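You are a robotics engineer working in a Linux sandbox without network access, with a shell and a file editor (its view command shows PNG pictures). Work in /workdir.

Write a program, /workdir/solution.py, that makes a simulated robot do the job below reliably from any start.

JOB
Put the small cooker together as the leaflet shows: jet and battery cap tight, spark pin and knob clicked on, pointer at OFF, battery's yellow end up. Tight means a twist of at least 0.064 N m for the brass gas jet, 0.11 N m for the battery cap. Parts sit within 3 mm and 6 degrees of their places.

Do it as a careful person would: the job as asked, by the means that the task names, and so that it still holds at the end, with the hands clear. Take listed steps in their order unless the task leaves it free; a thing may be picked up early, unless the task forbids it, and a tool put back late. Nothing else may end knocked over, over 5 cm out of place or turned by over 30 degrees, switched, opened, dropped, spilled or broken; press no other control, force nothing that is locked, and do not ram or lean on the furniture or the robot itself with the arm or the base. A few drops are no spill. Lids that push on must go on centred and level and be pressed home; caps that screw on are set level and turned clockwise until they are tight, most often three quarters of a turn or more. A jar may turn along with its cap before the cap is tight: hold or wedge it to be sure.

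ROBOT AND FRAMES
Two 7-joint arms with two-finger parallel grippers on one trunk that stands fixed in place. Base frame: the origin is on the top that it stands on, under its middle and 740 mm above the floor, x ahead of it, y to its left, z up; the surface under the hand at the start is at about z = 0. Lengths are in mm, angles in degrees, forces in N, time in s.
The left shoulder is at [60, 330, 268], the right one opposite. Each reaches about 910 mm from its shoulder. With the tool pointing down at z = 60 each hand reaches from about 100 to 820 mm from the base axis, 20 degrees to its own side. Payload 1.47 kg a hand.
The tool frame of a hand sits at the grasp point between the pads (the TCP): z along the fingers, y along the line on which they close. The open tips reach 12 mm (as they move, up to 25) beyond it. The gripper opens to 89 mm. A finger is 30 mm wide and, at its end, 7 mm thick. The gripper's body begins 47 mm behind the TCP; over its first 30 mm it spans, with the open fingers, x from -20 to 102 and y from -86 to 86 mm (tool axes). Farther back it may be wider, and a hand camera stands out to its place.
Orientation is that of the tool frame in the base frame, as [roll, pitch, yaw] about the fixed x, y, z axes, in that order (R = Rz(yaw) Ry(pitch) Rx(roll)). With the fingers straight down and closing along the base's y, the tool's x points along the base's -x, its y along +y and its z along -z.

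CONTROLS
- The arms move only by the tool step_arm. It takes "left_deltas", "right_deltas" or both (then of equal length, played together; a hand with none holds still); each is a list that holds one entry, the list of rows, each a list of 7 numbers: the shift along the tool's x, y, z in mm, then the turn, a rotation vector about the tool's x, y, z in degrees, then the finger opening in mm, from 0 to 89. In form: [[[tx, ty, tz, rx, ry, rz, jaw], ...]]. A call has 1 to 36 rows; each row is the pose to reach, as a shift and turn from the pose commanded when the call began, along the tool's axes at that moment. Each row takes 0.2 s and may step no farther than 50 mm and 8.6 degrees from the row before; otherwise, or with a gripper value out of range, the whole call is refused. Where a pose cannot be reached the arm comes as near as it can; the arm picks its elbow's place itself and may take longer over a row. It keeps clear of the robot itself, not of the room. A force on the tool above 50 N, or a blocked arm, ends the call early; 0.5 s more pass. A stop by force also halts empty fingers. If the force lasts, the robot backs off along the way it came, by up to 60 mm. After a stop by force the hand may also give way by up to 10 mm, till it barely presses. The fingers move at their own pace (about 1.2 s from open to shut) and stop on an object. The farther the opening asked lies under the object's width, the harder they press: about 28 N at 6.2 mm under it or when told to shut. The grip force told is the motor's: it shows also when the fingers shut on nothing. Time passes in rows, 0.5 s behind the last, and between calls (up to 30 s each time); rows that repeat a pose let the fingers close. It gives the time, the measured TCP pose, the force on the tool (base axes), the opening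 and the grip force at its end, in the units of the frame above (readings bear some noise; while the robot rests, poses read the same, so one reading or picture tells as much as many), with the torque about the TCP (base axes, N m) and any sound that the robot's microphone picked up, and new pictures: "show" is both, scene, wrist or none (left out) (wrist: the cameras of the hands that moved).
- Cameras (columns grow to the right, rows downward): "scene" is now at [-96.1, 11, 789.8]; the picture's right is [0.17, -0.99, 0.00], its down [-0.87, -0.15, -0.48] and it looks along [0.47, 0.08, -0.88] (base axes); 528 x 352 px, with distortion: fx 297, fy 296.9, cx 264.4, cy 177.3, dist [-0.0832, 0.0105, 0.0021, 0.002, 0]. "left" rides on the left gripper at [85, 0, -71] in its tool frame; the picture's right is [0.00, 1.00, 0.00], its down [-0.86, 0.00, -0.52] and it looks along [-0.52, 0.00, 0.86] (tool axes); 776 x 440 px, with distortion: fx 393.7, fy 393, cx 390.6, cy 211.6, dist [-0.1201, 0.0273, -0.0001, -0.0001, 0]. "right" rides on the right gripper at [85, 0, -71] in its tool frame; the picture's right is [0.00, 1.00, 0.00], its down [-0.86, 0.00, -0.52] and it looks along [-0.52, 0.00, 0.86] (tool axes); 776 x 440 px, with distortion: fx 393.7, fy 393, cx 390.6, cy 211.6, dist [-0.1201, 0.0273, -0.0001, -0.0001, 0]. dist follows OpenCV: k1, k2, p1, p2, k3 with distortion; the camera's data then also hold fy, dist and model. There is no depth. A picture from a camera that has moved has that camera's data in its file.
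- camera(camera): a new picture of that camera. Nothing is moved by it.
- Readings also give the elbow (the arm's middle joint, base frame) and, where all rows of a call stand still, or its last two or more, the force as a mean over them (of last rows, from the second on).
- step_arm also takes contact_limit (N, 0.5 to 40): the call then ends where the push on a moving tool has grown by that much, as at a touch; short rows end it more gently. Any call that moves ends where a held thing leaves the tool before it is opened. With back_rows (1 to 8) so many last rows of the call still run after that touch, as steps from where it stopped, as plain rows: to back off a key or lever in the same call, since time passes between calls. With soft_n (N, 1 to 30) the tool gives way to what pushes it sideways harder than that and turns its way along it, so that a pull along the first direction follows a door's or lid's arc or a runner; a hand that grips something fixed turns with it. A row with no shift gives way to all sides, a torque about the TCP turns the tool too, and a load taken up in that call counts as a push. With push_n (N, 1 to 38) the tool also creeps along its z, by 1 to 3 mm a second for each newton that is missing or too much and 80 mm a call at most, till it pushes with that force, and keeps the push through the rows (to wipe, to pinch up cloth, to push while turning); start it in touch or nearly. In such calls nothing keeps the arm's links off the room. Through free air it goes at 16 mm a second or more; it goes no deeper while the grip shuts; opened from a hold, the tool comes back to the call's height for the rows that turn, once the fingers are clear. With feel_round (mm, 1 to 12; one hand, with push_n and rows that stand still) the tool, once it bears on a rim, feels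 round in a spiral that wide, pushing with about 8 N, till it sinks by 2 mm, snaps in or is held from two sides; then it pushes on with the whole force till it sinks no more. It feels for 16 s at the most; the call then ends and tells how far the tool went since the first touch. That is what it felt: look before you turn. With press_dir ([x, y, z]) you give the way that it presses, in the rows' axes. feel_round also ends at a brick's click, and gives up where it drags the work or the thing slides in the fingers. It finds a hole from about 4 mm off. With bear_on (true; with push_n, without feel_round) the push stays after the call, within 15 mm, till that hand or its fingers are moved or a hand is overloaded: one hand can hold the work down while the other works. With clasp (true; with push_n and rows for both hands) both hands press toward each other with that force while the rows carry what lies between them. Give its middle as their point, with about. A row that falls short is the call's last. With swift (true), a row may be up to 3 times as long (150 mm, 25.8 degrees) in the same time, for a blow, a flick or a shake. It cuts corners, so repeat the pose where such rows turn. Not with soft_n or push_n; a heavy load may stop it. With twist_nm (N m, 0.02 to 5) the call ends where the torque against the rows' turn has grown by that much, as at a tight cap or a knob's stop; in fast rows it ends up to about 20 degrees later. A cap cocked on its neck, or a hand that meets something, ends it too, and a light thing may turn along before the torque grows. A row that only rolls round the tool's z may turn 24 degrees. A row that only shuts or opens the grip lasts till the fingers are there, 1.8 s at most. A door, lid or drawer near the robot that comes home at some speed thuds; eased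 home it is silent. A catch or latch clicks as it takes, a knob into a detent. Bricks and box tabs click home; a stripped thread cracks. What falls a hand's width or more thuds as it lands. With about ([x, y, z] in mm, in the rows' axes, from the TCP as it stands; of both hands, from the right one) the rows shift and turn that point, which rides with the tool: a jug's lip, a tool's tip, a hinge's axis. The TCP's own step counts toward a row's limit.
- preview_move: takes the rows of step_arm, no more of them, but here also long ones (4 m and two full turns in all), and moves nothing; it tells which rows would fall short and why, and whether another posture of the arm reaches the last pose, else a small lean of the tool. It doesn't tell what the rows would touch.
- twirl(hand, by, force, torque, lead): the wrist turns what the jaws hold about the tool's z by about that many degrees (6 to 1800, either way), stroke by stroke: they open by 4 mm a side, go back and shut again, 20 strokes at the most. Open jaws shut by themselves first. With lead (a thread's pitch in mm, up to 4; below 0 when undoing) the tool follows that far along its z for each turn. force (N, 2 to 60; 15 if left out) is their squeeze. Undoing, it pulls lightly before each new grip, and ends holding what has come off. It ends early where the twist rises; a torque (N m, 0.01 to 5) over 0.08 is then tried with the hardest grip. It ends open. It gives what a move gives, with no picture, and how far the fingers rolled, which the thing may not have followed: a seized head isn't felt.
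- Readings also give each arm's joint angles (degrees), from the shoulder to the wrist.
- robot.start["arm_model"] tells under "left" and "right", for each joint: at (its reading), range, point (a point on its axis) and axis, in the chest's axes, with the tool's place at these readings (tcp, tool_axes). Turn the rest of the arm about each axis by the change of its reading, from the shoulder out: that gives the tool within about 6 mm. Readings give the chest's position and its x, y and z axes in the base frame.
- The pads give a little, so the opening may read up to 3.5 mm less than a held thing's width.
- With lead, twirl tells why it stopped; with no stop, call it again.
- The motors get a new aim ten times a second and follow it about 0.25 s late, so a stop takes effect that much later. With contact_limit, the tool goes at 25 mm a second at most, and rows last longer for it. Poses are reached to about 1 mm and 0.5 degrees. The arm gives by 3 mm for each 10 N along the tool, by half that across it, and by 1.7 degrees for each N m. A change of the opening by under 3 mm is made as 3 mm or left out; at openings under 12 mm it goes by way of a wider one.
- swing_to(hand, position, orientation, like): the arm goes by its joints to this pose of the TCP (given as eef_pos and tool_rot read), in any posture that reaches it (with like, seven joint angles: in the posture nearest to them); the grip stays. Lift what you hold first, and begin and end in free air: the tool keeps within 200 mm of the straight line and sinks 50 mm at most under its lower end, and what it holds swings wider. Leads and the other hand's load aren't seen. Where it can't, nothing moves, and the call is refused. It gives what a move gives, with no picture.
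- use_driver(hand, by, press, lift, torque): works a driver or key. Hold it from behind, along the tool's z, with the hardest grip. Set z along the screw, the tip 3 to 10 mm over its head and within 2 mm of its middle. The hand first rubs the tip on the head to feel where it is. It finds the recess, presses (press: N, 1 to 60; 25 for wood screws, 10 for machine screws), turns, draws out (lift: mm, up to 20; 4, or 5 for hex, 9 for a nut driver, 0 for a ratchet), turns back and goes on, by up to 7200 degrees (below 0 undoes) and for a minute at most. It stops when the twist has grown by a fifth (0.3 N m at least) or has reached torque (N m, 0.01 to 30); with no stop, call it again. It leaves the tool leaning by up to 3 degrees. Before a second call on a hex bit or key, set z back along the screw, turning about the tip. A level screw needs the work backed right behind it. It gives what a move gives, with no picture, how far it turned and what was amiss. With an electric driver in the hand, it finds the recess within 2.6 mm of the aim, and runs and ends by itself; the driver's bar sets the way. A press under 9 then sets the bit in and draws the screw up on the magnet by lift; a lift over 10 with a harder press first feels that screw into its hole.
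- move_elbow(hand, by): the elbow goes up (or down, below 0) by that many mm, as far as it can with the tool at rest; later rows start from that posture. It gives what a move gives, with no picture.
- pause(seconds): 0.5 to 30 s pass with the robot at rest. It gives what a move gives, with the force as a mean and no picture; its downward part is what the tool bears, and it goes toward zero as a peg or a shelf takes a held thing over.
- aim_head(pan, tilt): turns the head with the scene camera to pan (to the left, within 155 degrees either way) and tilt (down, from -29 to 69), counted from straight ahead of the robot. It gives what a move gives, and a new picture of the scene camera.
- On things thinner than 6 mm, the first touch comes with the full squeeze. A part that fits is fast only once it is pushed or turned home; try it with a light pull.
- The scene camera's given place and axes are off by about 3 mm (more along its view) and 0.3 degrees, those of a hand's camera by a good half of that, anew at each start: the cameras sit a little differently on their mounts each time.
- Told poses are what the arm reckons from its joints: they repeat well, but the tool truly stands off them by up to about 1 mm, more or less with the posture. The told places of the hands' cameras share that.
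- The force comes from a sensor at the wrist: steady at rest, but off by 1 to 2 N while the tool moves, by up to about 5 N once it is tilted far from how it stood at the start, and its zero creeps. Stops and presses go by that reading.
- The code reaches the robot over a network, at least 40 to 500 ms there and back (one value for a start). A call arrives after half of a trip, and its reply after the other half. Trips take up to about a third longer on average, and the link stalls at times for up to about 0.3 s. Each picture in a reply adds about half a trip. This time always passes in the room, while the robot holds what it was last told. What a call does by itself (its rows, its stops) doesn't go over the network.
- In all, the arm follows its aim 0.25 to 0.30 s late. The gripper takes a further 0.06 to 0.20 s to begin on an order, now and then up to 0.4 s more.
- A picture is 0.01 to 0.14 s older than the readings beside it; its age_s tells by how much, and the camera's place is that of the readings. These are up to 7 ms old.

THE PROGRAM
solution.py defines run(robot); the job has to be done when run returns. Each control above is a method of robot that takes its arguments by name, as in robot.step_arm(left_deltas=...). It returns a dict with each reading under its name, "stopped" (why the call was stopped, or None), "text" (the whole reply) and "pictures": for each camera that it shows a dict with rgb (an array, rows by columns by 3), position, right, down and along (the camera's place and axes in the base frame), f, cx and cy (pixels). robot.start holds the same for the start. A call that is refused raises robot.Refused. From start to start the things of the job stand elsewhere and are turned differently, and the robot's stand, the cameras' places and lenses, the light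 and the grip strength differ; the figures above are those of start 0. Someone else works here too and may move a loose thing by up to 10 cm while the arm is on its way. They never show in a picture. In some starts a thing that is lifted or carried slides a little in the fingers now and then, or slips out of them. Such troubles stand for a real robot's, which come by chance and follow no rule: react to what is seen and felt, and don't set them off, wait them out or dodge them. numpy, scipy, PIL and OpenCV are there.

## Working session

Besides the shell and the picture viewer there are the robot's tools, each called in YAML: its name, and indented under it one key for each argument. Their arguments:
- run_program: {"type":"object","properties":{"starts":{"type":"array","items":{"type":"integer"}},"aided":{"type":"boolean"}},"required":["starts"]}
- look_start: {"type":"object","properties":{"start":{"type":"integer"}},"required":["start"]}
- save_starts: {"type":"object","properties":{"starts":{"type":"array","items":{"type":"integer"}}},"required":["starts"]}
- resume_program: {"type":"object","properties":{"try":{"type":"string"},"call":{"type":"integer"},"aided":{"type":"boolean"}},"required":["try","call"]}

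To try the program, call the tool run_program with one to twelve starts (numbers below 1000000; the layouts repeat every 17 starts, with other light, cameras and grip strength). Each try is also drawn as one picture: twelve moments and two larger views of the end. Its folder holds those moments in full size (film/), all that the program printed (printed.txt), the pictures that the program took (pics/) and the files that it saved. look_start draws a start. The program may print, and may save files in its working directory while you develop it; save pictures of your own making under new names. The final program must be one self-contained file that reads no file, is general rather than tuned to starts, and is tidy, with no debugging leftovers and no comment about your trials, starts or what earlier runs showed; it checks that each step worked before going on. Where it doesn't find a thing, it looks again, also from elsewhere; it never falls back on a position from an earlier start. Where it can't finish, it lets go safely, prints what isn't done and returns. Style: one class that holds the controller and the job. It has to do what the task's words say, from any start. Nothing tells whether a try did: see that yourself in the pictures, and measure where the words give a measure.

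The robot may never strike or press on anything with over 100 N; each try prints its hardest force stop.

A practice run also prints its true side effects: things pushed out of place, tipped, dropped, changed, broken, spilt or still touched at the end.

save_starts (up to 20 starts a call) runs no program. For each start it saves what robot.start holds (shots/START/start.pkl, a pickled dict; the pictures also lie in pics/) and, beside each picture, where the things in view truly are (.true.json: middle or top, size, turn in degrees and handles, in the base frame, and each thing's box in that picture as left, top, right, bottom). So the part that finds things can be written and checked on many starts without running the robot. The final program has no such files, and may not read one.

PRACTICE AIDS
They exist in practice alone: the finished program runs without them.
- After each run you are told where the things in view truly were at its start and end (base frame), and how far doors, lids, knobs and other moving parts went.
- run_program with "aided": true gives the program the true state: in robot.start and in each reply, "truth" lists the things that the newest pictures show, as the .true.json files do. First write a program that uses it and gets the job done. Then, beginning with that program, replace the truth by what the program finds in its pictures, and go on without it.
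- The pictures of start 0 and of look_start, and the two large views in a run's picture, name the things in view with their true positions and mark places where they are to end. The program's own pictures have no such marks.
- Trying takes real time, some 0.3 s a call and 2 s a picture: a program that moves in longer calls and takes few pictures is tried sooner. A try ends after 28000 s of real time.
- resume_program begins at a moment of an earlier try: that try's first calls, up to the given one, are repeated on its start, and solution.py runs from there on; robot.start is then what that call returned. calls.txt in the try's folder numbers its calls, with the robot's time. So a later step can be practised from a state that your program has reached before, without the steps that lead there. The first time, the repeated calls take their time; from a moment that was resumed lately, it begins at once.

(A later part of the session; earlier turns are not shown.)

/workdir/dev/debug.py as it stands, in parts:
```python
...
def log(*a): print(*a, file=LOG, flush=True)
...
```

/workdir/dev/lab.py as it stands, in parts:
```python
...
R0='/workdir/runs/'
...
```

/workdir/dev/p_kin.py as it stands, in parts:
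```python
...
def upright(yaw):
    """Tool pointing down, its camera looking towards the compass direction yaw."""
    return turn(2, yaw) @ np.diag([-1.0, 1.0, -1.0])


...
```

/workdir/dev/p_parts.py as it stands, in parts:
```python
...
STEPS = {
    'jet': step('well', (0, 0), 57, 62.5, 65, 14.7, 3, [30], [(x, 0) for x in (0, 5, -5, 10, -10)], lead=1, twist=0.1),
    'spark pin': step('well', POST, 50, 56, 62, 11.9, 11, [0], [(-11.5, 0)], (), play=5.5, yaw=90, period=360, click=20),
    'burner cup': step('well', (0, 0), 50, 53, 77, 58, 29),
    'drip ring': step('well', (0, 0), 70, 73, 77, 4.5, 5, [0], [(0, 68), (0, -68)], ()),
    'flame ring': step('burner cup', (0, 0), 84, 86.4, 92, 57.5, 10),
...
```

run_program:
  starts: [102,104,105,106,107,108,109,111,114,115,117,118]
  aided: true

```text
start 102: the program ran to its end; ended at 941 s after 447 calls; force stops 0; side effects: none; picture: runs/038_start102/film.png
truly, at the start (base frame, mm): small cooker body middle [281.0, 83.0, 45.0], turned -87.0 degrees; burner cup middle [224.0, 508.0, 25.0], turned -26.0 degrees; drip ring middle [380.0, -249.0, 10.0], turned -102.0 degrees; brass flame ring middle [222.0, 401.0, 14.0], turned 79.0 degrees; burner crown middle [238.0, 327.0, 13.0], turned -92.0 degrees; round pot stand middle [386.0, 403.0, 29.0], turned -92.0 degrees; knob collar middle [223.0, -148.0, 9.0], turned -176.0 degrees; ignition battery middle [400.0, -371.0, 29.0], turned -102.0 degrees; brass gas jet middle [263.0, -341.0, 14.0], turned 78.0 degrees; spark pin middle [332.0, -356.0, 26.0], turned 78.0 degrees; flame knob middle [235.0, -258.0, 18.0], turned -52.0 degrees; battery cap middle [200.0, -328.0, 17.0], turned 78.0 degrees; leaflet middle [621.0, 71.0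, 133.0], turned -87.0 degrees; fittings tray middle [320.0, -267.0, 9.0], turned -102.0 degrees; burner tray middle [341.0, 405.0, 7.0], turned -92.0 degrees
truly, at the end (base frame, mm): small cooker body middle [281.0, 83.0, 45.0], turned -87.0 degrees; burner cup middle [279.0, 140.0, 71.0], turned -69.0 degrees; drip ring middle [278.0, 140.0, 76.0], turned -24.0 degrees; brass flame ring middle [279.0, 140.0, 94.0], turned -45.0 degrees; burner crown middle [279.0, 140.0, 105.0], turned -60.0 degrees; round pot stand middle [277.0, 140.0, 95.0], turned -87.0 degrees; knob collar middle [234.0, -2.0, 75.0], turned -172.0 degrees; spark pin middle [316.0, 142.0, 72.0], turned -156.0 degrees; flame knob middle [234.0, -3.0, 93.0], turned -87.0 degrees; battery cap middle [341.0, 3.0, 83.0], turned 85.0 degrees; burner tray middle [341.0, 405.0, 7.0], turned -92.0 degrees; fittings tray middle [320.0, -267.0, 9.0], turned -102.0 degrees
spark pin tries 1 felt 5
flame ring tries 2 felt 0
knob tries 1 felt 24
done 11 calls 447 elbow gap 136 fold 178 real 1378

start 104: the program ran to its end; ended at 832 s after 407 calls; force stops 0; side effects: none; picture: runs/038_start104/film.png
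truly, at the start (base frame, mm): small cooker body middle [303.0, 30.0, 45.0], turned -12.0 degrees; drip ring middle [408.0, -260.0, 10.0], turned -90.0 degrees; brass flame ring middle [235.0, 361.0, 14.0], turned -80.0 degrees; burner crown middle [247.0, 288.0, 13.0], turned -80.0 degrees; round pot stand middle [376.0, 393.0, 29.0], turned -80.0 degrees; knob collar middle [232.0, -213.0, 9.0], turned 165.0 degrees; ignition battery middle [453.0, -375.0, 29.0], turned -90.0 degrees; brass gas jet middle [313.0, -375.0, 14.0], turned 90.0 degrees; spark pin middle [383.0, -375.0, 26.0], turned 90.0 degrees; flame knob middle [238.0, -297.0, 18.0], turned -106.0 degrees; battery cap middle [248.0, -375.0, 17.0], turned 90.0 degrees; fittings tray middle [353.0, -290.0, 9.0], turned -90.0 degrees; leaflet middle [627.0, 60.0, 133.0], turned -91.0 degrees; burner tray middle [332.0, 386.0, 7.0], turned -80.0 degrees
truly, at the end (base frame, mm): small cooker body middle [303.0, 30.0, 45.0], turned -12.0 degrees; burner cup middle [246.0, 41.0, 71.0], turned -86.0 degrees; drip ring middle [246.0, 41.0, 76.0], turned -12.0 degrees; brass flame ring middle [246.0, 41.0, 94.0], turned 118.0 degrees; burner crown middle [246.0, 41.0, 105.0], turned -137.0 degrees; round pot stand middle [246.0, 41.0, 95.0], turned -102.0 degrees; knob collar middle [373.0, -38.0, 75.0], turned 168.0 degrees; spark pin middle [254.0, 78.0, 72.0], turned 123.0 degrees; flame knob middle [373.0, -38.0, 93.0], turned -12.0 degrees; battery cap middle [395.0, 67.0, 83.0], turned 84.0 degrees; burner tray middle [332.0, 386.0, 7.0], turned -80.0 degrees; fittings tray middle [353.0, -290.0, 9.0], turned -90.0 degrees
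slid pot stand [1.1 0.4 7.1] 3
pot stand tries 2 felt 0
done 11 calls 407 elbow gap 224 fold 175 real 1228

start 105: the program ran to its end; ended at 715 s after 370 calls; force stops 0; side effects: none; picture: runs/038_start105/film.png
truly, at the start (base frame, mm): small cooker body middle [285.0, -123.0, 45.0], turned -93.0 degrees; burner cup middle [132.0, 210.0, 21.0], turned 166.0 degrees; drip ring middle [385.0, -427.0, 10.0], turned -96.0 degrees; brass flame ring middle [218.0, 339.0, 12.0], turned 40.0 degrees; burner crown middle [253.0, 108.0, 13.0], turned -90.0 degrees; round pot stand middle [398.0, 190.0, 29.0], turned -90.0 degrees; knob collar middle [250.0, -372.0, 9.0], turned -96.0 degrees; ignition battery middle [419.0, -546.0, 29.0], turned -96.0 degrees; brass gas jet middle [279.0, -533.0, 14.0], turned 84.0 degrees; spark pin middle [349.0, -540.0, 26.0], turned 84.0 degrees; flame knob middle [242.0, -454.0, 18.0], turned -46.0 degrees; battery cap middle [215.0, -527.0, 17.0], turned 84.0 degrees; leaflet middle [616.0, -114.0, 133.0], turned -90.0 degrees; burner tray middle [353.0, 190.0, 7.0], turned -90.0 degrees
truly, at the end (base frame, mm): small cooker body middle [286.0, -123.0, 45.0], turned -93.0 degrees; burner cup middle [289.0, -66.0, 71.0], turned -122.0 degrees; drip ring middle [289.0, -67.0, 76.0], turned -9.0 degrees; brass flame ring middle [289.0, -66.0, 94.0], turned -98.0 degrees; burner crown middle [290.0, -67.0, 105.0], turned -94.0 degrees; round pot stand middle [289.0, -67.0, 95.0], turned -94.0 degrees; knob collar middle [229.0, -202.0, 75.0], turned -99.0 degrees; spark pin middle [326.0, -68.0, 72.0], turned -123.0 degrees; flame knob middle [229.0, -203.0, 93.0], turned -94.0 degrees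; battery cap middle [336.0, -209.0, 83.0], turned 133.0 degrees; fittings tray middle [327.0, -452.0, 9.0], turned -96.0 degrees; burner tray middle [353.0, 190.0, 7.0], turned -90.0 degrees
slid pot stand [0.5 0.2 6.7] 2
done 11 calls 370 elbow gap 319 fold 178 real 1096

start 106: the program ran to its end; ended at 928 s after 386 calls; force stops 0; side effects: none; picture: runs/038_start106/film.png
truly, at the start (base frame, mm): small cooker body middle [320.0, 66.0, 45.0], turned -93.0 degrees; drip ring middle [408.0, -210.0, 10.0], turned -90.0 degrees; brass flame ring middle [255.0, 412.0, 14.0], turned 26.0 degrees; burner crown middle [253.0, 308.0, 13.0], turned -90.0 degrees; round pot stand middle [398.0, 390.0, 29.0], turned -90.0 degrees; knob collar middle [289.0, -166.0, 9.0], turned -113.0 degrees; ignition battery middle [453.0, -325.0, 29.0], turned -90.0 degrees; brass gas jet middle [313.0, -325.0, 14.0], turned 90.0 degrees; spark pin middle [383.0, -325.0, 26.0], turned 90.0 degrees; flame knob middle [268.0, -250.0, 18.0], turned -40.0 degrees; battery cap middle [248.0, -325.0, 17.0], turned 90.0 degrees; leaflet middle [621.0, 118.0, 133.0], turned -91.0 degrees; burner tray middle [353.0, 390.0, 7.0], turned -90.0 degrees; fittings tray middle [353.0, -240.0, 9.0], turned -90.0 degrees
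truly, at the end (base frame, mm): small cooker body middle [320.0, 65.0, 45.0], turned -93.0 degrees; burner cup middle [322.0, 123.0, 71.0], turned -167.0 degrees; drip ring middle [322.0, 122.0, 76.0], turned -64.0 degrees; brass flame ring middle [322.0, 122.0, 94.0], turned -22.0 degrees; burner crown middle [322.0, 122.0, 105.0], turned -92.0 degrees; round pot stand middle [321.0, 122.0, 95.0], turned 177.0 degrees; knob collar middle [264.0, -15.0, 75.0], turned -86.0 degrees; spark pin middle [360.0, 121.0, 72.0], turned -164.0 degrees; flame knob middle [264.0, -15.0, 93.0], turned -93.0 degrees; battery cap middle [371.0, -20.0, 83.0], turned 7.0 degrees; burner tray middle [353.0, 390.0, 7.0], turned -90.0 degrees; fittings tray middle [353.0, -240.0, 9.0], turned -90.0 degrees
knob tries 1 felt 21
slid battery cap [1.3 0.2 0. ] 5
done 11 calls 386 elbow gap 172 fold 178 real 1323

start 107: the program ran to its end; ended at 916 s after 418 calls; force stops 0; side effects: none; picture: runs/038_start107/film.png
truly, at the start (base frame, mm): small cooker body middle [312.0, 97.0, 45.0], turned -15.0 degrees; burner cup middle [124.0, 553.0, 21.0], turned -43.0 degrees; drip ring middle [387.0, -180.0, 10.0], turned -85.0 degrees; brass flame ring middle [253.0, 432.0, 14.0], turned -90.0 degrees; burner crown middle [253.0, 358.0, 13.0], turned -90.0 degrees; round pot stand middle [398.0, 440.0, 29.0], turned -90.0 degrees; knob collar middle [222.0, -142.0, 9.0], turned 87.0 degrees; ignition battery middle [442.0, -291.0, 29.0], turned -85.0 degrees; brass gas jet middle [302.0, -303.0, 14.0], turned 95.0 degrees; spark pin middle [372.0, -297.0, 26.0], turned 95.0 degrees; flame knob middle [254.0, -255.0, 18.0], turned 13.0 degrees; battery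 cap middle [238.0, -309.0, 17.0], turned 95.0 degrees; fittings tray middle [335.0, -215.0, 9.0], turned -85.0 degrees; leaflet middle [628.0, 145.0, 133.0], turned -91.0 degrees; burner tray middle [353.0, 440.0, 7.0], turned -90.0 degrees
truly, at the end (base frame, mm): small cooker body middle [312.0, 97.0, 45.0], turned -16.0 degrees; burner cup middle [257.0, 113.0, 71.0], turned -44.0 degrees; drip ring middle [257.0, 112.0, 76.0], turned -26.0 degrees; brass flame ring middle [257.0, 113.0, 94.0], turned 149.0 degrees; burner crown middle [258.0, 113.0, 105.0], turned 150.0 degrees; round pot stand middle [257.0, 111.0, 95.0], turned -105.0 degrees; knob collar middle [378.0, 24.0, 75.0], turned 57.0 degrees; spark pin middle [267.0, 148.0, 72.0], turned 121.0 degrees; flame knob middle [378.0, 24.0, 93.0], turned -16.0 degrees; battery cap middle [406.0, 128.0, 83.0], turned 52.0 degrees; burner tray middle [353.0, 440.0, 7.0], turned -90.0 degrees; fittings tray middle [335.0, -215.0, 9.0], turned -85.0 degrees; leaflet middle [628.0, 145.0, 133.0], turned -91.0 degrees
jet tries 2 felt 0
burner cup tries 1 felt 9
crown tries 2 felt 0
done 11 calls 418 elbow gap 141 fold 180 real 1309

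start 108: the program ran to its end; ended at 806 s after 408 calls; force stops 0; side effects: none; picture: runs/038_start108/film.png
truly, at the start (base frame, mm): small cooker body middle [262.0, 134.0, 45.0], turned -170.0 degrees; drip ring middle [408.0, -110.0, 10.0], turned -90.0 degrees; brass flame ring middle [253.0, 482.0, 14.0], turned -90.0 degrees; burner crown middle [253.0, 408.0, 13.0], turned -90.0 degrees; round pot stand middle [398.0, 490.0, 29.0], turned -90.0 degrees; knob collar middle [242.0, -74.0, 9.0], turned -1.0 degrees; ignition battery middle [453.0, -225.0, 29.0], turned -90.0 degrees; brass gas jet middle [313.0, -225.0, 14.0], turned 90.0 degrees; spark pin middle [383.0, -225.0, 26.0], turned 90.0 degrees; flame knob middle [283.0, -152.0, 18.0], turned 39.0 degrees; battery cap middle [248.0, -225.0, 17.0], turned 90.0 degrees; leaflet middle [618.0, 185.0, 133.0], turned -90.0 degrees; fittings tray middle [353.0, -140.0, 9.0], turned -90.0 degrees; burner tray middle [353.0, 490.0, 7.0], turned -90.0 degrees
truly, at the end (base frame, mm): small cooker body middle [262.0, 134.0, 45.0], turned -170.0 degrees; burner cup middle [319.0, 144.0, 71.0], turned 90.0 degrees; drip ring middle [320.0, 145.0, 78.0], turned -92.0 degrees; brass flame ring middle [319.0, 144.0, 94.0], turned -155.0 degrees; burner crown middle [319.0, 144.0, 105.0], turned -95.0 degrees; round pot stand middle [320.0, 145.0, 95.0], turned -170.0 degrees; knob collar middle [171.0, 170.0, 75.0], turned 55.0 degrees; spark pin middle [325.0, 107.0, 72.0], turned -170.0 degrees; flame knob middle [171.0, 170.0, 93.0], turned -170.0 degrees; battery cap middle [191.0, 65.0, 83.0], turned 41.0 degrees; burner tray middle [353.0, 490.0, 7.0], turned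 -90.0 degrees; fittings tray middle [353.0, -140.0, 9.0], turned -90.0 degrees; leaflet middle [618.0, 185.0, 133.0], turned -90.0 degrees
slid jet [ 1.1  0.7 -2.9] 0
spark pin tries 1 felt 30
slid battery cap [ 0.8 -0.3  1.3] 5
done 11 calls 408 elbow gap 130 fold 178 real 1219

start 109: the program ran to its end; ended at 846 s after 430 calls; force stops 0; side effects: none; picture: runs/038_start109/film.png
truly, at the start (base frame, mm): small cooker body middle [262.0, 96.0, 45.0], turned -173.0 degrees; burner cup middle [155.0, 509.0, 21.0], turned 97.0 degrees; drip ring middle [402.0, -216.0, 10.0], turned -96.0 degrees; brass flame ring middle [253.0, 382.0, 14.0], turned -90.0 degrees; burner crown middle [253.0, 308.0, 13.0], turned -90.0 degrees; round pot stand middle [398.0, 390.0, 29.0], turned -90.0 degrees; knob collar middle [236.0, -148.0, 9.0], turned 135.0 degrees; ignition battery middle [435.0, -335.0, 29.0], turned -96.0 degrees; brass gas jet middle [296.0, -321.0, 14.0], turned 84.0 degrees; spark pin middle [366.0, -328.0, 26.0], turned 84.0 degrees; flame knob middle [260.0, -229.0, 18.0], turned -30.0 degrees; battery cap middle [231.0, -315.0, 17.0], turned 84.0 degrees; leaflet middle [618.0, 85.0, 133.0], turned -90.0 degrees; fittings tray middle [344.0, -241.0, 9.0], turned -96.0 degrees; burner tray middle [353.0, 390.0, 7.0], turned -90.0 degrees
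truly, at the end (base frame, mm): small cooker body middle [262.0, 96.0, 45.0], turned -173.0 degrees; burner cup middle [319.0, 103.0, 71.0], turned 0.0 degrees; drip ring middle [320.0, 103.0, 76.0], turned -73.0 degrees; brass flame ring middle [319.0, 103.0, 94.0], turned 127.0 degrees; burner crown middle [319.0, 103.0, 105.0], turned -128.0 degrees; round pot stand middle [320.0, 103.0, 95.0], turned -173.0 degrees; knob collar middle [173.0, 137.0, 75.0], turned 127.0 degrees; spark pin middle [323.0, 67.0, 72.0], turned 173.0 degrees; flame knob middle [173.0, 137.0, 93.0], turned -173.0 degrees; battery cap middle [187.0, 31.0, 83.0], turned 92.0 degrees; burner tray middle [353.0, 390.0, 7.0], turned -90.0 degrees; fittings tray middle [344.0, -241.0, 9.0], turned -96.0 degrees
spark pin tries 1 felt 30
knob tries 2 felt 0
done 11 calls 430 elbow gap 137 fold 178 real 1281

start 111: the program ran to its end; ended at 785 s after 411 calls; force stops 0; side effects: none; picture: runs/038_start111/film.png
truly, at the start (base frame, mm): small cooker body middle [307.0, 177.0, 45.0], turned -7.0 degrees; burner cup middle [62.0, 579.0, 21.0], turned -17.0 degrees; drip ring middle [387.0, -126.0, 10.0], turned -104.0 degrees; brass flame ring middle [106.0, 497.0, 10.0], turned -90.0 degrees; burner crown middle [253.0, 408.0, 13.0], turned -90.0 degrees; round pot stand middle [398.0, 490.0, 29.0], turned -90.0 degrees; knob collar middle [244.0, -54.0, 9.0], turned -149.0 degrees; ignition battery middle [402.0, -249.0, 29.0], turned -104.0 degrees; brass gas jet middle [267.0, -215.0, 14.0], turned 76.0 degrees; spark pin middle [335.0, -232.0, 26.0], turned 76.0 degrees; flame knob middle [251.0, -136.0, 18.0], turned -54.0 degrees; battery cap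 middle [204.0, -199.0, 17.0], turned 76.0 degrees; burner tray middle [353.0, 490.0, 7.0], turned -90.0 degrees; leaflet middle [619.0, 225.0, 133.0], turned -90.0 degrees; fittings tray middle [326.0, -142.0, 9.0], turned -104.0 degrees
truly, at the end (base frame, mm): small cooker body middle [307.0, 177.0, 45.0], turned -7.0 degrees; burner cup middle [251.0, 183.0, 71.0], turned 96.0 degrees; drip ring middle [251.0, 183.0, 76.0], turned -141.0 degrees; brass flame ring middle [250.0, 184.0, 94.0], turned 47.0 degrees; burner crown middle [251.0, 183.0, 105.0], turned -127.0 degrees; round pot stand middle [250.0, 183.0, 95.0], turned -97.0 degrees; knob collar middle [383.0, 114.0, 75.0], turned -141.0 degrees; spark pin middle [255.0, 221.0, 72.0], turned 62.0 degrees; flame knob middle [382.0, 115.0, 93.0], turned -7.0 degrees; battery cap middle [396.0, 221.0, 83.0], turned 88.0 degrees; burner tray middle [353.0, 490.0, 7.0], turned -90.0 degrees; leaflet middle [619.0, 225.0, 133.0], turned -90.0 degrees; fittings tray middle [326.0, -142.0, 9.0], turned -104.0 degrees
flame ring tries 2 felt 0
done 11 calls 411 elbow gap 130 fold 178 real 1218

start 114: the program ran to its end; ended at 838 s after 381 calls; force stops 0; side effects: none; picture: runs/038_start114/film.png
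truly, at the start (base frame, mm): small cooker body middle [248.0, 85.0, 45.0], turned -171.0 degrees; burner cup middle [113.0, 455.0, 21.0], turned -172.0 degrees; drip ring middle [358.0, -210.0, 10.0], turned -90.0 degrees; brass flame ring middle [197.0, 398.0, 14.0], turned -90.0 degrees; burner crown middle [197.0, 324.0, 13.0], turned -90.0 degrees; round pot stand middle [342.0, 405.0, 29.0], turned -90.0 degrees; knob collar middle [182.0, -160.0, 9.0], turned 24.0 degrees; ignition battery middle [403.0, -325.0, 29.0], turned -90.0 degrees; brass gas jet middle [263.0, -325.0, 14.0], turned 90.0 degrees; spark pin middle [333.0, -325.0, 26.0], turned 90.0 degrees; flame knob middle [218.0, -250.0, 18.0], turned -40.0 degrees; battery cap middle [198.0, -325.0, 17.0], turned 90.0 degrees; leaflet middle [571.0, 72.0, 133.0], turned -92.0 degrees; fittings tray middle [303.0, -240.0, 9.0], turned -90.0 degrees; burner tray middle [297.0, 405.0, 7.0], turned -90.0 degrees
truly, at the end (base frame, mm): small cooker body middle [248.0, 85.0, 45.0], turned -171.0 degrees; burner cup middle [306.0, 93.0, 71.0], turned 62.0 degrees; drip ring middle [304.0, 94.0, 76.0], turned -22.0 degrees; brass flame ring middle [305.0, 94.0, 94.0], turned -171.0 degrees; burner crown middle [305.0, 94.0, 105.0], turned -142.0 degrees; round pot stand middle [305.0, 94.0, 95.0], turned -171.0 degrees; knob collar middle [158.0, 123.0, 75.0], turned 77.0 degrees; spark pin middle [311.0, 57.0, 72.0], turned -146.0 degrees; flame knob middle [159.0, 124.0, 93.0], turned -171.0 degrees; battery cap middle [175.0, 18.0, 83.0], turned 73.0 degrees; burner tray middle [297.0, 405.0, 7.0], turned -90.0 degrees; fittings tray middle [303.0, -240.0, 9.0], turned -90.0 degrees; leaflet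 middle [571.0, 72.0, 133.0], turned -92.0 degrees
done 11 calls 381 elbow gap 183 fold 175 real 1245

start 115: the program ran to its end; ended at 782 s after 391 calls; force stops 0; side effects: none; picture: runs/038_start115/film.png
truly, at the start (base frame, mm): small cooker body middle [237.0, -111.0, 45.0], turned 174.0 degrees; burner cup middle [202.0, 342.0, 21.0], turned -89.0 degrees; drip ring middle [403.0, -415.0, 10.0], turned -118.0 degrees; brass flame ring middle [49.0, 194.0, 10.0], turned 169.0 degrees; burner crown middle [253.0, 108.0, 13.0], turned -90.0 degrees; round pot stand middle [398.0, 190.0, 29.0], turned -90.0 degrees; knob collar middle [262.0, -364.0, 9.0], turned 20.0 degrees; ignition battery middle [442.0, -541.0, 29.0], turned -91.0 degrees; brass gas jet middle [302.0, -538.0, 14.0], turned 89.0 degrees; spark pin middle [372.0, -539.0, 26.0], turned 89.0 degrees; flame knob middle [259.0, -462.0, 18.0], turned -41.0 degrees; battery cap middle [237.0, -536.0, 17.0], turned 89.0 degrees; leaflet middle [629.0, -113.0, 133.0], turned -89.0 degrees; burner tray middle [353.0, 190.0, 7.0], turned -90.0 degrees
truly, at the end (base frame, mm): small cooker body middle [237.0, -111.0, 45.0], turned 174.0 degrees; burner cup middle [295.0, -117.0, 71.0], turned -34.0 degrees; drip ring middle [295.0, -117.0, 76.0], turned -109.0 degrees; brass flame ring middle [295.0, -118.0, 94.0], turned 58.0 degrees; burner crown middle [296.0, -118.0, 105.0], turned -141.0 degrees; round pot stand middle [295.0, -117.0, 95.0], turned -96.0 degrees; knob collar middle [161.0, -52.0, 75.0], turned -166.0 degrees; spark pin middle [291.0, -154.0, 72.0], turned -143.0 degrees; flame knob middle [161.0, -51.0, 93.0], turned 174.0 degrees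; battery cap middle [150.0, -158.0, 83.0], turned 132.0 degrees; fittings tray middle [344.0, -454.0, 9.0], turned -91.0 degrees; burner tray middle [353.0, 190.0, 7.0], turned -90.0 degrees
jet tries 3 felt 0
battery tries 1 felt 5
done 11 calls 391 elbow gap 248 fold 179 real 1202

start 117: the program ran to its end; ended at 852 s after 436 calls; force stops 0; side effects: none; picture: runs/038_start117/film.png
truly, at the start (base frame, mm): small cooker body middle [277.0, 29.0, 45.0], turned -179.0 degrees; drip ring middle [418.0, -249.0, 10.0], turned -93.0 degrees; brass flame ring middle [261.0, 464.0, 14.0], turned 67.0 degrees; burner crown middle [253.0, 308.0, 13.0], turned -90.0 degrees; round pot stand middle [398.0, 390.0, 29.0], turned -90.0 degrees; knob collar middle [281.0, -200.0, 9.0], turned -93.0 degrees; ignition battery middle [458.0, -366.0, 29.0], turned -93.0 degrees; brass gas jet middle [318.0, -359.0, 14.0], turned 87.0 degrees; spark pin middle [388.0, -362.0, 26.0], turned 87.0 degrees; flame knob middle [249.0, -263.0, 18.0], turned 173.0 degrees; battery cap middle [253.0, -356.0, 17.0], turned 87.0 degrees; leaflet middle [624.0, 99.0, 133.0], turned -92.0 degrees; fittings tray middle [362.0, -276.0, 9.0], turned -93.0 degrees; burner tray middle [353.0, 390.0, 7.0], turned -90.0 degrees
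truly, at the end (base frame, mm): small cooker body middle [277.0, 29.0, 45.0], turned -179.0 degrees; burner cup middle [334.0, 30.0, 71.0], turned -5.0 degrees; drip ring middle [334.0, 30.0, 76.0], turned -47.0 degrees; brass flame ring middle [335.0, 31.0, 94.0], turned -6.0 degrees; burner crown middle [334.0, 31.0, 105.0], turned -120.0 degrees; round pot stand middle [334.0, 30.0, 95.0], turned -178.0 degrees; knob collar middle [193.0, 79.0, 75.0], turned -62.0 degrees; spark pin middle [335.0, -7.0, 72.0], turned 177.0 degrees; flame knob middle [193.0, 79.0, 93.0], turned -179.0 degrees; battery cap middle [196.0, -28.0, 83.0], turned 153.0 degrees; burner tray middle [353.0, 390.0, 7.0], turned -90.0 degrees; fittings tray middle [362.0, -276.0, 9.0], turned -93.0 degrees
spark pin tries 1 felt 22
knob tries 1 felt 11
done 11 calls 436 elbow gap 161 fold 178 real 1266

start 118: the program ran to its end; ended at 884 s after 459 calls; force stops 0; side effects: none; picture: runs/038_start118/film.png
truly, at the start (base frame, mm): small cooker body middle [274.0, -15.0, 45.0], turned -170.0 degrees; burner cup middle [221.0, 435.0, 21.0], turned 137.0 degrees; drip ring middle [406.0, -308.0, 10.0], turned -91.0 degrees; brass flame ring middle [219.0, 319.0, 14.0], turned -73.0 degrees; burner crown middle [214.0, 203.0, 13.0], turned -94.0 degrees; round pot stand middle [364.0, 275.0, 29.0], turned -94.0 degrees; knob collar middle [241.0, -243.0, 9.0], turned -73.0 degrees; ignition battery middle [449.0, -424.0, 29.0], turned -91.0 degrees; brass gas jet middle [309.0, -422.0, 14.0], turned 89.0 degrees; spark pin middle [379.0, -423.0, 26.0], turned 89.0 degrees; flame knob middle [223.0, -361.0, 18.0], turned 159.0 degrees; battery cap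 middle [244.0, -421.0, 17.0], turned 89.0 degrees; leaflet middle [620.0, 114.0, 133.0], turned -92.0 degrees; fittings tray middle [351.0, -337.0, 9.0], turned -91.0 degrees; burner tray middle [319.0, 278.0, 7.0], turned -94.0 degrees
truly, at the end (base frame, mm): small cooker body middle [274.0, -15.0, 45.0], turned -170.0 degrees; burner cup middle [331.0, -5.0, 71.0], turned -3.0 degrees; drip ring middle [332.0, -4.0, 76.0], turned -78.0 degrees; brass flame ring middle [331.0, -5.0, 94.0], turned -3.0 degrees; burner crown middle [331.0, -4.0, 105.0], turned -99.0 degrees; round pot stand middle [331.0, -5.0, 95.0], turned -170.0 degrees; knob collar middle [184.0, 22.0, 75.0], turned 131.0 degrees; spark pin middle [337.0, -41.0, 72.0], turned 169.0 degrees; flame knob middle [184.0, 22.0, 93.0], turned -170.0 degrees; battery cap middle [203.0, -83.0, 83.0], turned 151.0 degrees; fittings tray middle [351.0, -337.0, 9.0], turned -91.0 degrees; burner tray middle [319.0, 278.0, 7.0], turned -94.0 degrees; leaflet middle [620.0, 114.0, 133.0], turned -92.0 degrees
spark pin tries 1 felt 26
drip ring tries 2 felt 0
knob tries 1 felt 7
done 11 calls 459 elbow gap 233 fold 174 real 1356
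```

```bash
cd /workdir/dev; ./lg 38 108 "drip ring" 40 all | cut -c1-150; for s in 102 107 108 109 111; do echo "== $s $(grep table /workdir/runs/038_start$s/log.txt)"; awk '/^STEP/{st=$2" "$3} /ELBOW/{print st, $0}' /workdir/runs/038_start$s/log.txt | sed 's/  */ /g; s/F \[[^]]*\] Tz[^ ]* //; s/STOP.*got//' | cut -c1-150 | head -5; done
```

```text
STEP drip ring call 206 real 596
 plan drip ring m 0.8 to [318.2 144.1 70.2] left [-0. 68. 29.6] lean 0 cost 31 0.5s
 #207 t433 l swing [391.4 -44.6 169.7] yaw-165 F [0.6 0.3 0.4] Tz0.00 w88.7 [51 9 -3 116 1 55 63] 
 #208 t435 l [390.9 -44.6 169.8] yaw-165 F [0.1 0. 0.5] Tz-0.01 w49.9 
 #209 look
 see drip ring 0.67 True [408.5 -110.4 4.1] err [0.5 -0.4 0.1] tt 0 [209]
 #210 t437 l [390.4 -45. 86.1] yaw-165 F [0.1 -0.2 0.6] Tz0.01 w13.9 
 #211 look
 see drip ring 0.65 True [406.8 -110.7 4. ] err [-1.2 -0.7 0. ] tt 0 [209, 211]
 #212 t440 l [389. -44.8 33.5] yaw-165 F [0.2 -0.3 0.4] Tz0.00 w13.9 {cl6} 
 #213 look
 see drip ring 0.71 True [406.8 -110.7 4.1] err [-1.2 -0.7 0.1] tt 0 [209, 211, 213]
 #214 t443 l [389. -44.8 33.6] yaw-165 F [0. 0. 0.4] Tz0.00 w5.2 
 grip drip ring True
 #215 t445 l [389. -44.9 50. ] yaw-165 F [0.1 0.3 -0.5] Tz-0.02 w5.2 {cl10} 
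 #216 t447 l [389.2 -44.9 169.6] yaw-165 F [0.1 -0.2 -0.6] Tz-0.02 w5.2 
 #217 t448 l swing [305.5 211.3 169.6] yaw-170 F [0.2 -0.1 0. ] Tz-0.01 w5.2 [26 -37 0 159 0 58 36] 
 #218 t450 l [306.3 210.9 169.8] yaw-170 F [0.2 -0.2 -0.3] Tz-0.01 w5.2 
 #219 look
 held drip ring [-1.2 67.8 30.2] was [0.2 68. 29.4] lean [0.4 -0.1 0.1] err [-1. -1. 1.5] tt 1
 see body 0.74 True [318.2 143.8 0. ] yaw-170.2 err [-0.4 -0.2 0. ] yaw-0.2 tt 0 [219]
 seat drip ring [318.3 143.8 70. ] body-based [318.2 143.8 70. ] true [318.6 144. 70. ]
 #220 t452 l [307.6 211. 130.4] yaw-170 tilt1 F [0.3 -0.3 -0.4] Tz0.00 w5.2 {cl8} 
 #221 look
 held drip ring [-1.3 67.7 30.2] was [-1.2 67.8 30.2] lean [0. 0. -0.] err [-0.6 -1.1 0.8] tt 0
 see body 0.75 True [318.1 143.8 -0. ] yaw-170.0 err [-0.6 -0.2 -0. ] tt 0 [219, 221]
 seat drip ring [318.1 143.9 70. ] body-based [318.1 143.8 70. ] true [318.6 144. 70. ]
 #222 t455 l [307.1 211. 110.6] yaw-170 tilt1 F [0.1 0. 0. ] Tz0.01 w4.3 {cl8} 
 #223 t458 l [307.8 210.9 100.3] yaw-170 tilt1 F [0.1 0.1 1. ] Tz-0.01 w4.3 {cl2.5} STOP 
 enter drip ring True foot 70.9 calls 1
 #224 t459 l [307.8 210.9 100.6] yaw-170 tilt1 F [0. 0.2 1.4] Tz0.00 w13.9 
 #225 t460 l [307. 211.2 120.2] yaw-170 tilt1 F [0.2 -0.2 0.5] Tz-0.01 w13.9 
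 #226 t462 l [307. 211.6 189.9] yaw-170 F [0.3 0. 0.4] Tz0.00 w13.9 
 #227 t464 l [307. 211.5 189.8] yaw-170 F [0.4 0. 0.7] Tz0.00 w88.7 
 #228 look
 home drip ring True 0.38 [0.2 0.6 0. 0. -0. 0. ] err [-2.1 -1.8 1. ] tt 2
== 102   table -578.4179521820255 746.8204145104976 516.2256385995267
 #79 t166 r swing [ 247.2 -123.4 179.9] yaw-135 tilt0 w88.8 [ 47 -36 0 157 0 59 2] ELBOW -426
 #82 t170 r swing [ 247.5 -172.3 180. ] yaw135 tilt0 w88.8 [ 40 -46 0 162 0 63 85] ELBOW -441
 #83 t172 r step_ [ 247.6 -172.2 180. ] yaw135 tilt0 w88.8 ELBOW -440
jet call #98 t198 r swing [ 272.7 -344.6 167.7] yaw-17 tilt0 w88.8 [ 22 -59 -24 167 -22 70 -146] ELBOW -434
jet call #99 t200 r step_ [ 272.8 -344.7 167.7] yaw-18 tilt0 w50.0 ELBOW -434
== 107   table -530 797.1827917814915 523.6032255850112
== 108   table -476 844.9808980499166 523.9972655296692
== 109   table -578 746.1595177386389 524.9529501224738
collar call #257 t509 r swing [ 236.1 -148.7 164.6] yaw-180 tilt0 w88.3 [ 45 -42 1 163 0 59 45] ELBOW -441
collar call #258 t510 r step_ [ 235.8 -148.6 164.3] yaw-180 tilt0 w59.5 ELBOW -441
collar call #266 t522 r step_ [ 235.9 -148.8 164.6] yaw-180 tilt0 w49.9 ELBOW -440
== 111   table -476 847.6664234911252 523.6526475362026
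```

```bash
cd /workdir/dev; cat t24.py; python3 t24.py 038 2>&1 | tail -32
```

```text
from lab import *
import re
for name in sys.argv[2:]:
  for d in sorted(glob.glob(R0+sys.argv[1]+'_start*')):
    t=open(d+'/log.txt').read()
    if 'STEP %s call'%name not in t: continue
    t=t.split('STEP %s call'%name)[1].split('STEP')[0]
    if 'snap' not in t: continue
    t=t[:t.index('\n',t.index('snap'))]; 
    L=t.split('\n'); num=lambda s:np.array(s.split(),float)
    i=max(k for k,l in enumerate(L) if l.startswith('  held')); held=num(re.search(r'\[(.*?)\]',L[i])[1]); was=num(re.findall(r'\[(.*?)\]',L[i])[1])
    seat=[l for l in L[i:] if l.startswith('  seat')][0]; seat=num(re.search(r'\[(.*?)\]',seat)[1])
    mv=[(num(re.search(r'\[(.*?)\]',l)[1]),float(re.search(r'yaw(-?\d+)',l)[1]),num(re.findall(r'\[(.*?)\]',l)[1])) for l in L[i:] if 'step_' in l]
    first=[m for m,l in zip(mv,[l for l in L[i:] if 'step_' in l]) if "2.5}" in l][0]; last=mv[-1]; R=upright(last[1])
    print(name,d[-2:],'held',held,'aim miss',((first[0]+R@held-seat)@R)[:2].round(1),'foot %.1f'%(first[0][2]-held[2]),'F',(first[2]@R).round(1),'end',((last[0]+R@held-seat)@R).round(1),'F',(last[2]@R).round(0),len(mv))
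```

```bash
cd /workdir/dev; cat t26.py; python3 t26.py 038; sed -i "s/'snap' not in t/'HEARD' not in t/; s/t.index('snap')/t.index('HEARD')/" t24.py; python3 t24.py 038 "spark pin" knob
```

```text
from lab import *
import re
num=lambda s:np.array(s.split(),float)
rows={}
for run in sys.argv[1:]:
  for d in sorted(glob.glob(R0+run+'_start*')):
    yaw=0
    for l in open(d+'/log.txt'):
        m=re.match(r'\s+#\d+ t\d+ .*yaw(-?\d+) tilt',l)
        if m: yaw=float(m[1])
        m=re.match(r'  held (.*?) \[(.*?)\] was \[(.*?)\] lean \[(.*?)\] err \[(.*?)\].*\[(.*?)\]$',l)
        if m:
            e=num(m[5])@upright(yaw); ch=num(m[2])-num(m[3]); sc=num(m[6]); last=(m[1],e)
            rows.setdefault(m[1],[]).append(np.r_[e,sc[0],sc[1:].max()-sc[0]])
            if sc[1:].max()-sc[0]>=15: print(d[-10:],m[1],'chg',ch.round(1),'lean',m[4],'err',e.round(1),m[6])
        m=re.match(r'  seat (.*?) \[(.*?)\] body-based \[(.*?)\] true \[(.*?)\]',l)
        if m: rows.setdefault(m[1]+' seat',[]).append(np.r_[(num(m[2])-num(m[4]))@upright(yaw),((num(m[3])-num(m[4]))@upright(yaw))[:2]])
for k,v in rows.items(): print('%-18s'%k,len(v),np.mean(v,0).round(2),np.std(v,0).round(2))
jet seat           24 [-0.25 -0.05  0.   -0.19 -0.03] [0.61 0.54 0.   0.61 0.56]
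spark pin seat     24 [ 0.1  -0.1   0.    0.09 -0.12] [0.66 0.62 0.   0.66 0.63]
burner cup seat    24 [ 0.1  -0.02  0.    0.14  0.02] [0.72 0.43 0.   0.74 0.42]
drip ring seat     24 [ 0.09  0.08  0.   -0.13  0.07] [0.77 0.49 0.   0.72 0.39]
flame ring seat    24 [-0.43 -0.12  0.   -0.48 -0.07] [0.9  0.61 0.   0.63 0.57]
crown seat         24 [-0.23  0.06  0.   -0.69  0.03] [0.9  0.68 0.   0.63 0.48]
collar seat        24 [ 0.12 -0.05  0.   -0.   -0.24] [0.65 0.53 0.   0.71 0.74]
knob seat          26 [0.32 0.13 0.   0.17 0.35] [0.68 0.35 0.   0.83 0.55]
battery seat       24 [ 0.13 -0.    0.    0.06  0.04] [0.75 0.56 0.   0.78 0.64]
battery cap seat   24 [ 0.06  0.24  0.   -0.05  0.33] [0.62 0.63 0.   0.58 0.67]
pot stand seat     24 [-0.53  0.25  0.   -0.49  0.25] [0.85 0.78 0.   0.46 0.69]
spark pin 02 held [-11.9   0.   35.8] aim miss [-0.8 -0. ] foot 60.6 F [-0.3 -0.4 -0.1] end [-1.4  0.3  0.7] F [  5. -10. -19.] 7
spark pin 04 held [-11.5  -0.2  35.9] aim miss [-0.4 -0.2] foot 51.2 F [ 0.2  0.2 -0.4] end [-1.  -0.1  1. ] F [  8.   3. -21.] 3
spark pin 05 held [-11.8   0.   35.5] aim miss [-0.4  0.2] foot 51.3 F [-0.4  0.4 -1.1] end [-1.6  0.3  3.4] F [  4.  -6. -18.] 3
spark pin 06 held [-12.   -0.1  36.1] aim miss [-0.6  0.2] foot 51.4 F [-0.1 -0.3 -0.9] end [-0.3 -0.1  0.3] F [  6. -10. -20.] 3
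spark pin 07 held [-11.9   0.   36. ] aim miss [-0.7 -0.1] foot 50.9 F [-0.2  0.3 -0.8] end [-0.6 -0.1  0.4] F [ 10.   1. -19.] 3
spark pin 08 held [-11.6  -0.   36.2] aim miss [-0.2  0.2] foot 60.7 F [-0.8 -0.6  0.2] end [-0.4 -0.1  1.8] F [ -7.  -6. -20.] 32
spark pin 09 held [-12.1  -0.1  36. ] aim miss [-0.1 -0.2] foot 61.0 F [-0.1 -0.4 -0.3] end [-0.  -0.1  1.4] F [ -5.  -5. -19.] 32
spark pin 11 held [-11.8   0.   36.3] aim miss [-0.7  0. ] foot 51.1 F [-0.  -0.2 -0.5] end [-0.8 -0.1  0.4] F [  9.   2. -18.] 3
spark pin 14 held [-11.5   0.1  36.2] aim miss [-0.2  0.1] foot 51.2 F [ 0.   0.5 -0.7] end [0.1 0.3 1.1] F [ -7.  -6. -20.] 3
spark pin 15 held [-12.1   0.1  36.1] aim miss [-0.1  0.4] foot 51.3 F [ 0.1 -0.3 -0.5] end [-0.1  0.2  0.2] F [ -5.  -6. -19.] 3
spark pin 17 held [-11.8   0.   35.9] aim miss [-0.2  0. ] foot 61.0 F [-0.4 -0.5 -0.3] end [ 0.7 -0.2  3.5] F [ -7.  -4. -18.] 24
spark pin 18 held [-12.3  -0.   35.4] aim miss [-0.1  0.5] foot 61.3 F [-0.1  0.1 -0.3] end [-1.   0.1  0.8] F [ -6.  -5. -20.] 28
knob 02 held [-0.4 -0.  39.8] aim miss [ 0.1 -0.5] foot 88.8 F [-0.   0.5 -1.1] end [-1.4 -0.2  1.4] F [ -9.  11. -24.] 26
knob 04 held [-0.3 -0.  39.6] aim miss [-0.3 -0.3] foot 80.8 F [-0.4 -0.2 -0.5] end [-0.6 -0.1  0.2] F [-10.  -7. -22.] 3
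knob 05 held [-0.4 -0.  39.6] aim miss [-0.2 -0.2] foot 88.8 F [ 0.3 -0.2  0. ] end [-0.6 -0.1  0.2] F [-11.   7. -22.] 4
knob 06 held [-1.  -0.  39.5] aim miss [ 0.9 -0.6] foot 90.2 F [ 0.   0.2 -0.8] end [-0.5  0.1 -0.1] F [ -5.   8. -23.] 23
knob 07 held [-0.7  0.1 40. ] aim miss [-0.6 -0.2] foot 84.9 F [-1.6  0.2  0.6] end [-1.3 -0.1  0.7] F [  7.   6. -21.] 3
knob 08 held [-0.7  0.1 39.4] aim miss [-0.5  0.3] foot 88.5 F [-0.3 -0.2 -0.1] end [-1.  -0.1  0.7] F [-11.   6. -20.] 4
knob 09 held [-0.5  0.  39.4] aim miss [-0.8 -0.2] foot 80.8 F [-0.4  0.1 -1. ] end [-0.7  0.2  0. ] F [  9.   4. -22.] 3
knob 11 held [-0.8 -0.1 39.8] aim miss [-0.3  0. ] foot 88.4 F [ 0.2  0.1 -0.1] end [-0.8 -0.1  0.3] F [ -6.  11. -22.] 4
knob 14 held [-0.4  0.  39.5] aim miss [-0.1 -0.2] foot 80.9 F [-0.  -0.4 -0.5] end [-0.5  0.1  0.1] F [  4.   3. -22.] 3
knob 15 held [-0.3  0.1 39.2] aim miss [-0.1  0.6] foot 89.2 F [-0.2 -0.2  0.8] end [-0.3  0.4  0. ] F [-11.  -3. -20.] 6
knob 17 held [ 6.3  0.1 39.2] aim miss [ 0.2 -0. ] foot 88.9 F [-0.1  0.3 -0.1] end [-0.6 -0.4  0.1] F [-10.   5. -21.] 13
knob 18 held [-7.7 -0.  39.7] aim miss [0.1 0.4] foot 88.8 F [-0.7 -0.  -0.4] end [-0.1  0.2  0.5] F [-10.  -7. -21.] 9
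```

```bash
cd /workdir/dev; cat > t26.py <<'E'
from lab import *
import re
num=lambda s:np.array(s.split(),float)
rows={}
for run in sys.argv[1:]:
  for d in sorted(glob.glob(R0+run+'_start*')):
    yaw=0; held=None
    for l in open(d+'/log.txt'):
        m=re.match(r'\s+#\d+ t\d+ .*yaw(-?\d+) tilt',l)
        if m: yaw=float(m[1])
        m=re.match(r'  held (.*?) \[(.*?)\] was \[(.*?)\] lean \[(.*?)\] err \[(.*?)\]',l)
        if m: h=num(m[2]); e=num(m[5])@upright(yaw); sg=np.array([1,np.sign(h[1]) if abs(h[1])>30 else 1,1]); held=e*sg
        m=re.match(r'  seat (.*?) \[(.*?)\] body-based \[(.*?)\] true \[(.*?)\]',l)
        if m and held is not None: last=np.r_[held,((num(m[2])-num(m[4]))@upright(yaw)*sg)[:2]]
        m=re.match(r'  enter (.*?) (True|False) foot (\S+)',l)
        if m: rows.setdefault(m[1],[]).append(np.r_[last,last[:2]-last[3:5],float(m[3])-STEPS[m[1]].seated])
        m=re.match(r'  home (.*?) (True|False) (\S+)',l)
        if m: rows.setdefault(m[1]+' home',[]).append([float(m[3])])
np.set_printoptions(precision=2,suppress=True,linewidth=200)
for k,v in rows.items():
    if 'home' in k: print('%-18s'%k,np.sort(np.ravel(v))[[0,1,2,len(v)//2]])
    else: print('%-12s'%k,len(v),np.mean(v,0),np.std(v,0))
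E
python3 t26.py 034 038; grep -h "home drip" /workdir/runs/03[348]*/log.txt | awk '{print $5, $NF}' | tr '\n' ';'
```

```text
jet          24 [-0.33  0.07  0.17 -0.03 -0.08 -0.3   0.15  2.75] [0.5  0.5  0.3  0.55 0.57 0.6  0.46 0.68]
jet home           [0.45 0.48 0.51 0.62]
spark pin    24 [-0.78  0.27  0.25 -0.09  0.1  -0.7   0.17  1.59] [0.58 0.45 0.47 0.59 0.57 0.62 0.48 1.52]
spark pin home     [0.52 0.52 0.53 0.61]
burner cup   23 [-0.28  0.02 -0.18  0.08 -0.11 -0.36  0.12  0.3 ] [0.44 0.4  0.25 0.58 0.51 0.74 0.46 0.34]
burner cup home    [0.16 0.5  0.68 0.78]
drip ring    23 [-0.4   0.48 -0.73  0.18 -0.11 -0.58  0.59  0.13] [0.34 0.48 0.48 0.7  0.45 0.46 0.44 0.35]
drip ring home     [0.38 0.57 0.61 0.7 ]
flame ring   23 [-0.4   0.11  0.05 -0.33  0.02 -0.07  0.09  0.39] [0.51 0.5  0.83 0.82 0.59 0.87 0.72 0.78]
flame ring home    [0.36 0.52 0.56 0.76]
crown        23 [-0.07  0.06 -0.18 -0.19  0.12  0.12 -0.06  0.24] [0.33 0.38 0.37 1.05 0.66 0.94 0.61 0.17]
crown home         [0.3  0.46 0.51 0.77]
collar       23 [-0.18  0.03 -0.15  0.08 -0.12 -0.26  0.15  0.3 ] [0.49 0.32 0.42 0.64 0.52 0.78 0.5  0.58]
collar home        [0.84 0.85 0.86 0.89]
knob         23 [-0.46 -0.03  0.11  0.41  0.15 -0.87 -0.17  1.66] [0.5  0.37 0.41 0.69 0.47 0.79 0.57 1.38]
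knob home          [0.53 0.53 0.53 0.66]
battery      23 [-0.34  0.07  0.1   0.21  0.06 -0.55  0.01 -0.03] [0.38 0.41 0.36 0.63 0.51 0.57 0.56 0.31]
battery home       [0.69 0.71 0.71 0.77]
battery cap  23 [-0.84 -0.01 -0.16 -0.01  0.24 -0.84 -0.26  4.83] [0.5  0.53 0.47 0.61 0.53 0.79 0.56 0.63]
battery cap home   [0.47 0.5  0.52 0.75]
pot stand    23 [-0.06 -0.09 -0.34 -0.32  0.04  0.26 -0.12  0.18] [0.39 0.57 0.48 0.89 0.72 0.91 0.67 0.27]
pot stand home     [0.31 0.51 0.54 0.7 ]
[ ];[-0.3 ];[ -22.5];[0.2 ];[ ];[-0.1 ];[ ];[-0.2 ];[-1.1 ];[-0.2 ];[-1.7 ];0.70 0;0.66 0;0.63 0;0.66 0;0.70 0;0.76 0;0.74 0;0.71 0;0.67 0;0.61 0;0.72 0;0.74 0;0.57 0;0.73 0;0.79 0;0.64 0;0.38 2;0.68 0;0.66 0;0.77 0;0.74 0;0.75 0;0.67 0;
```

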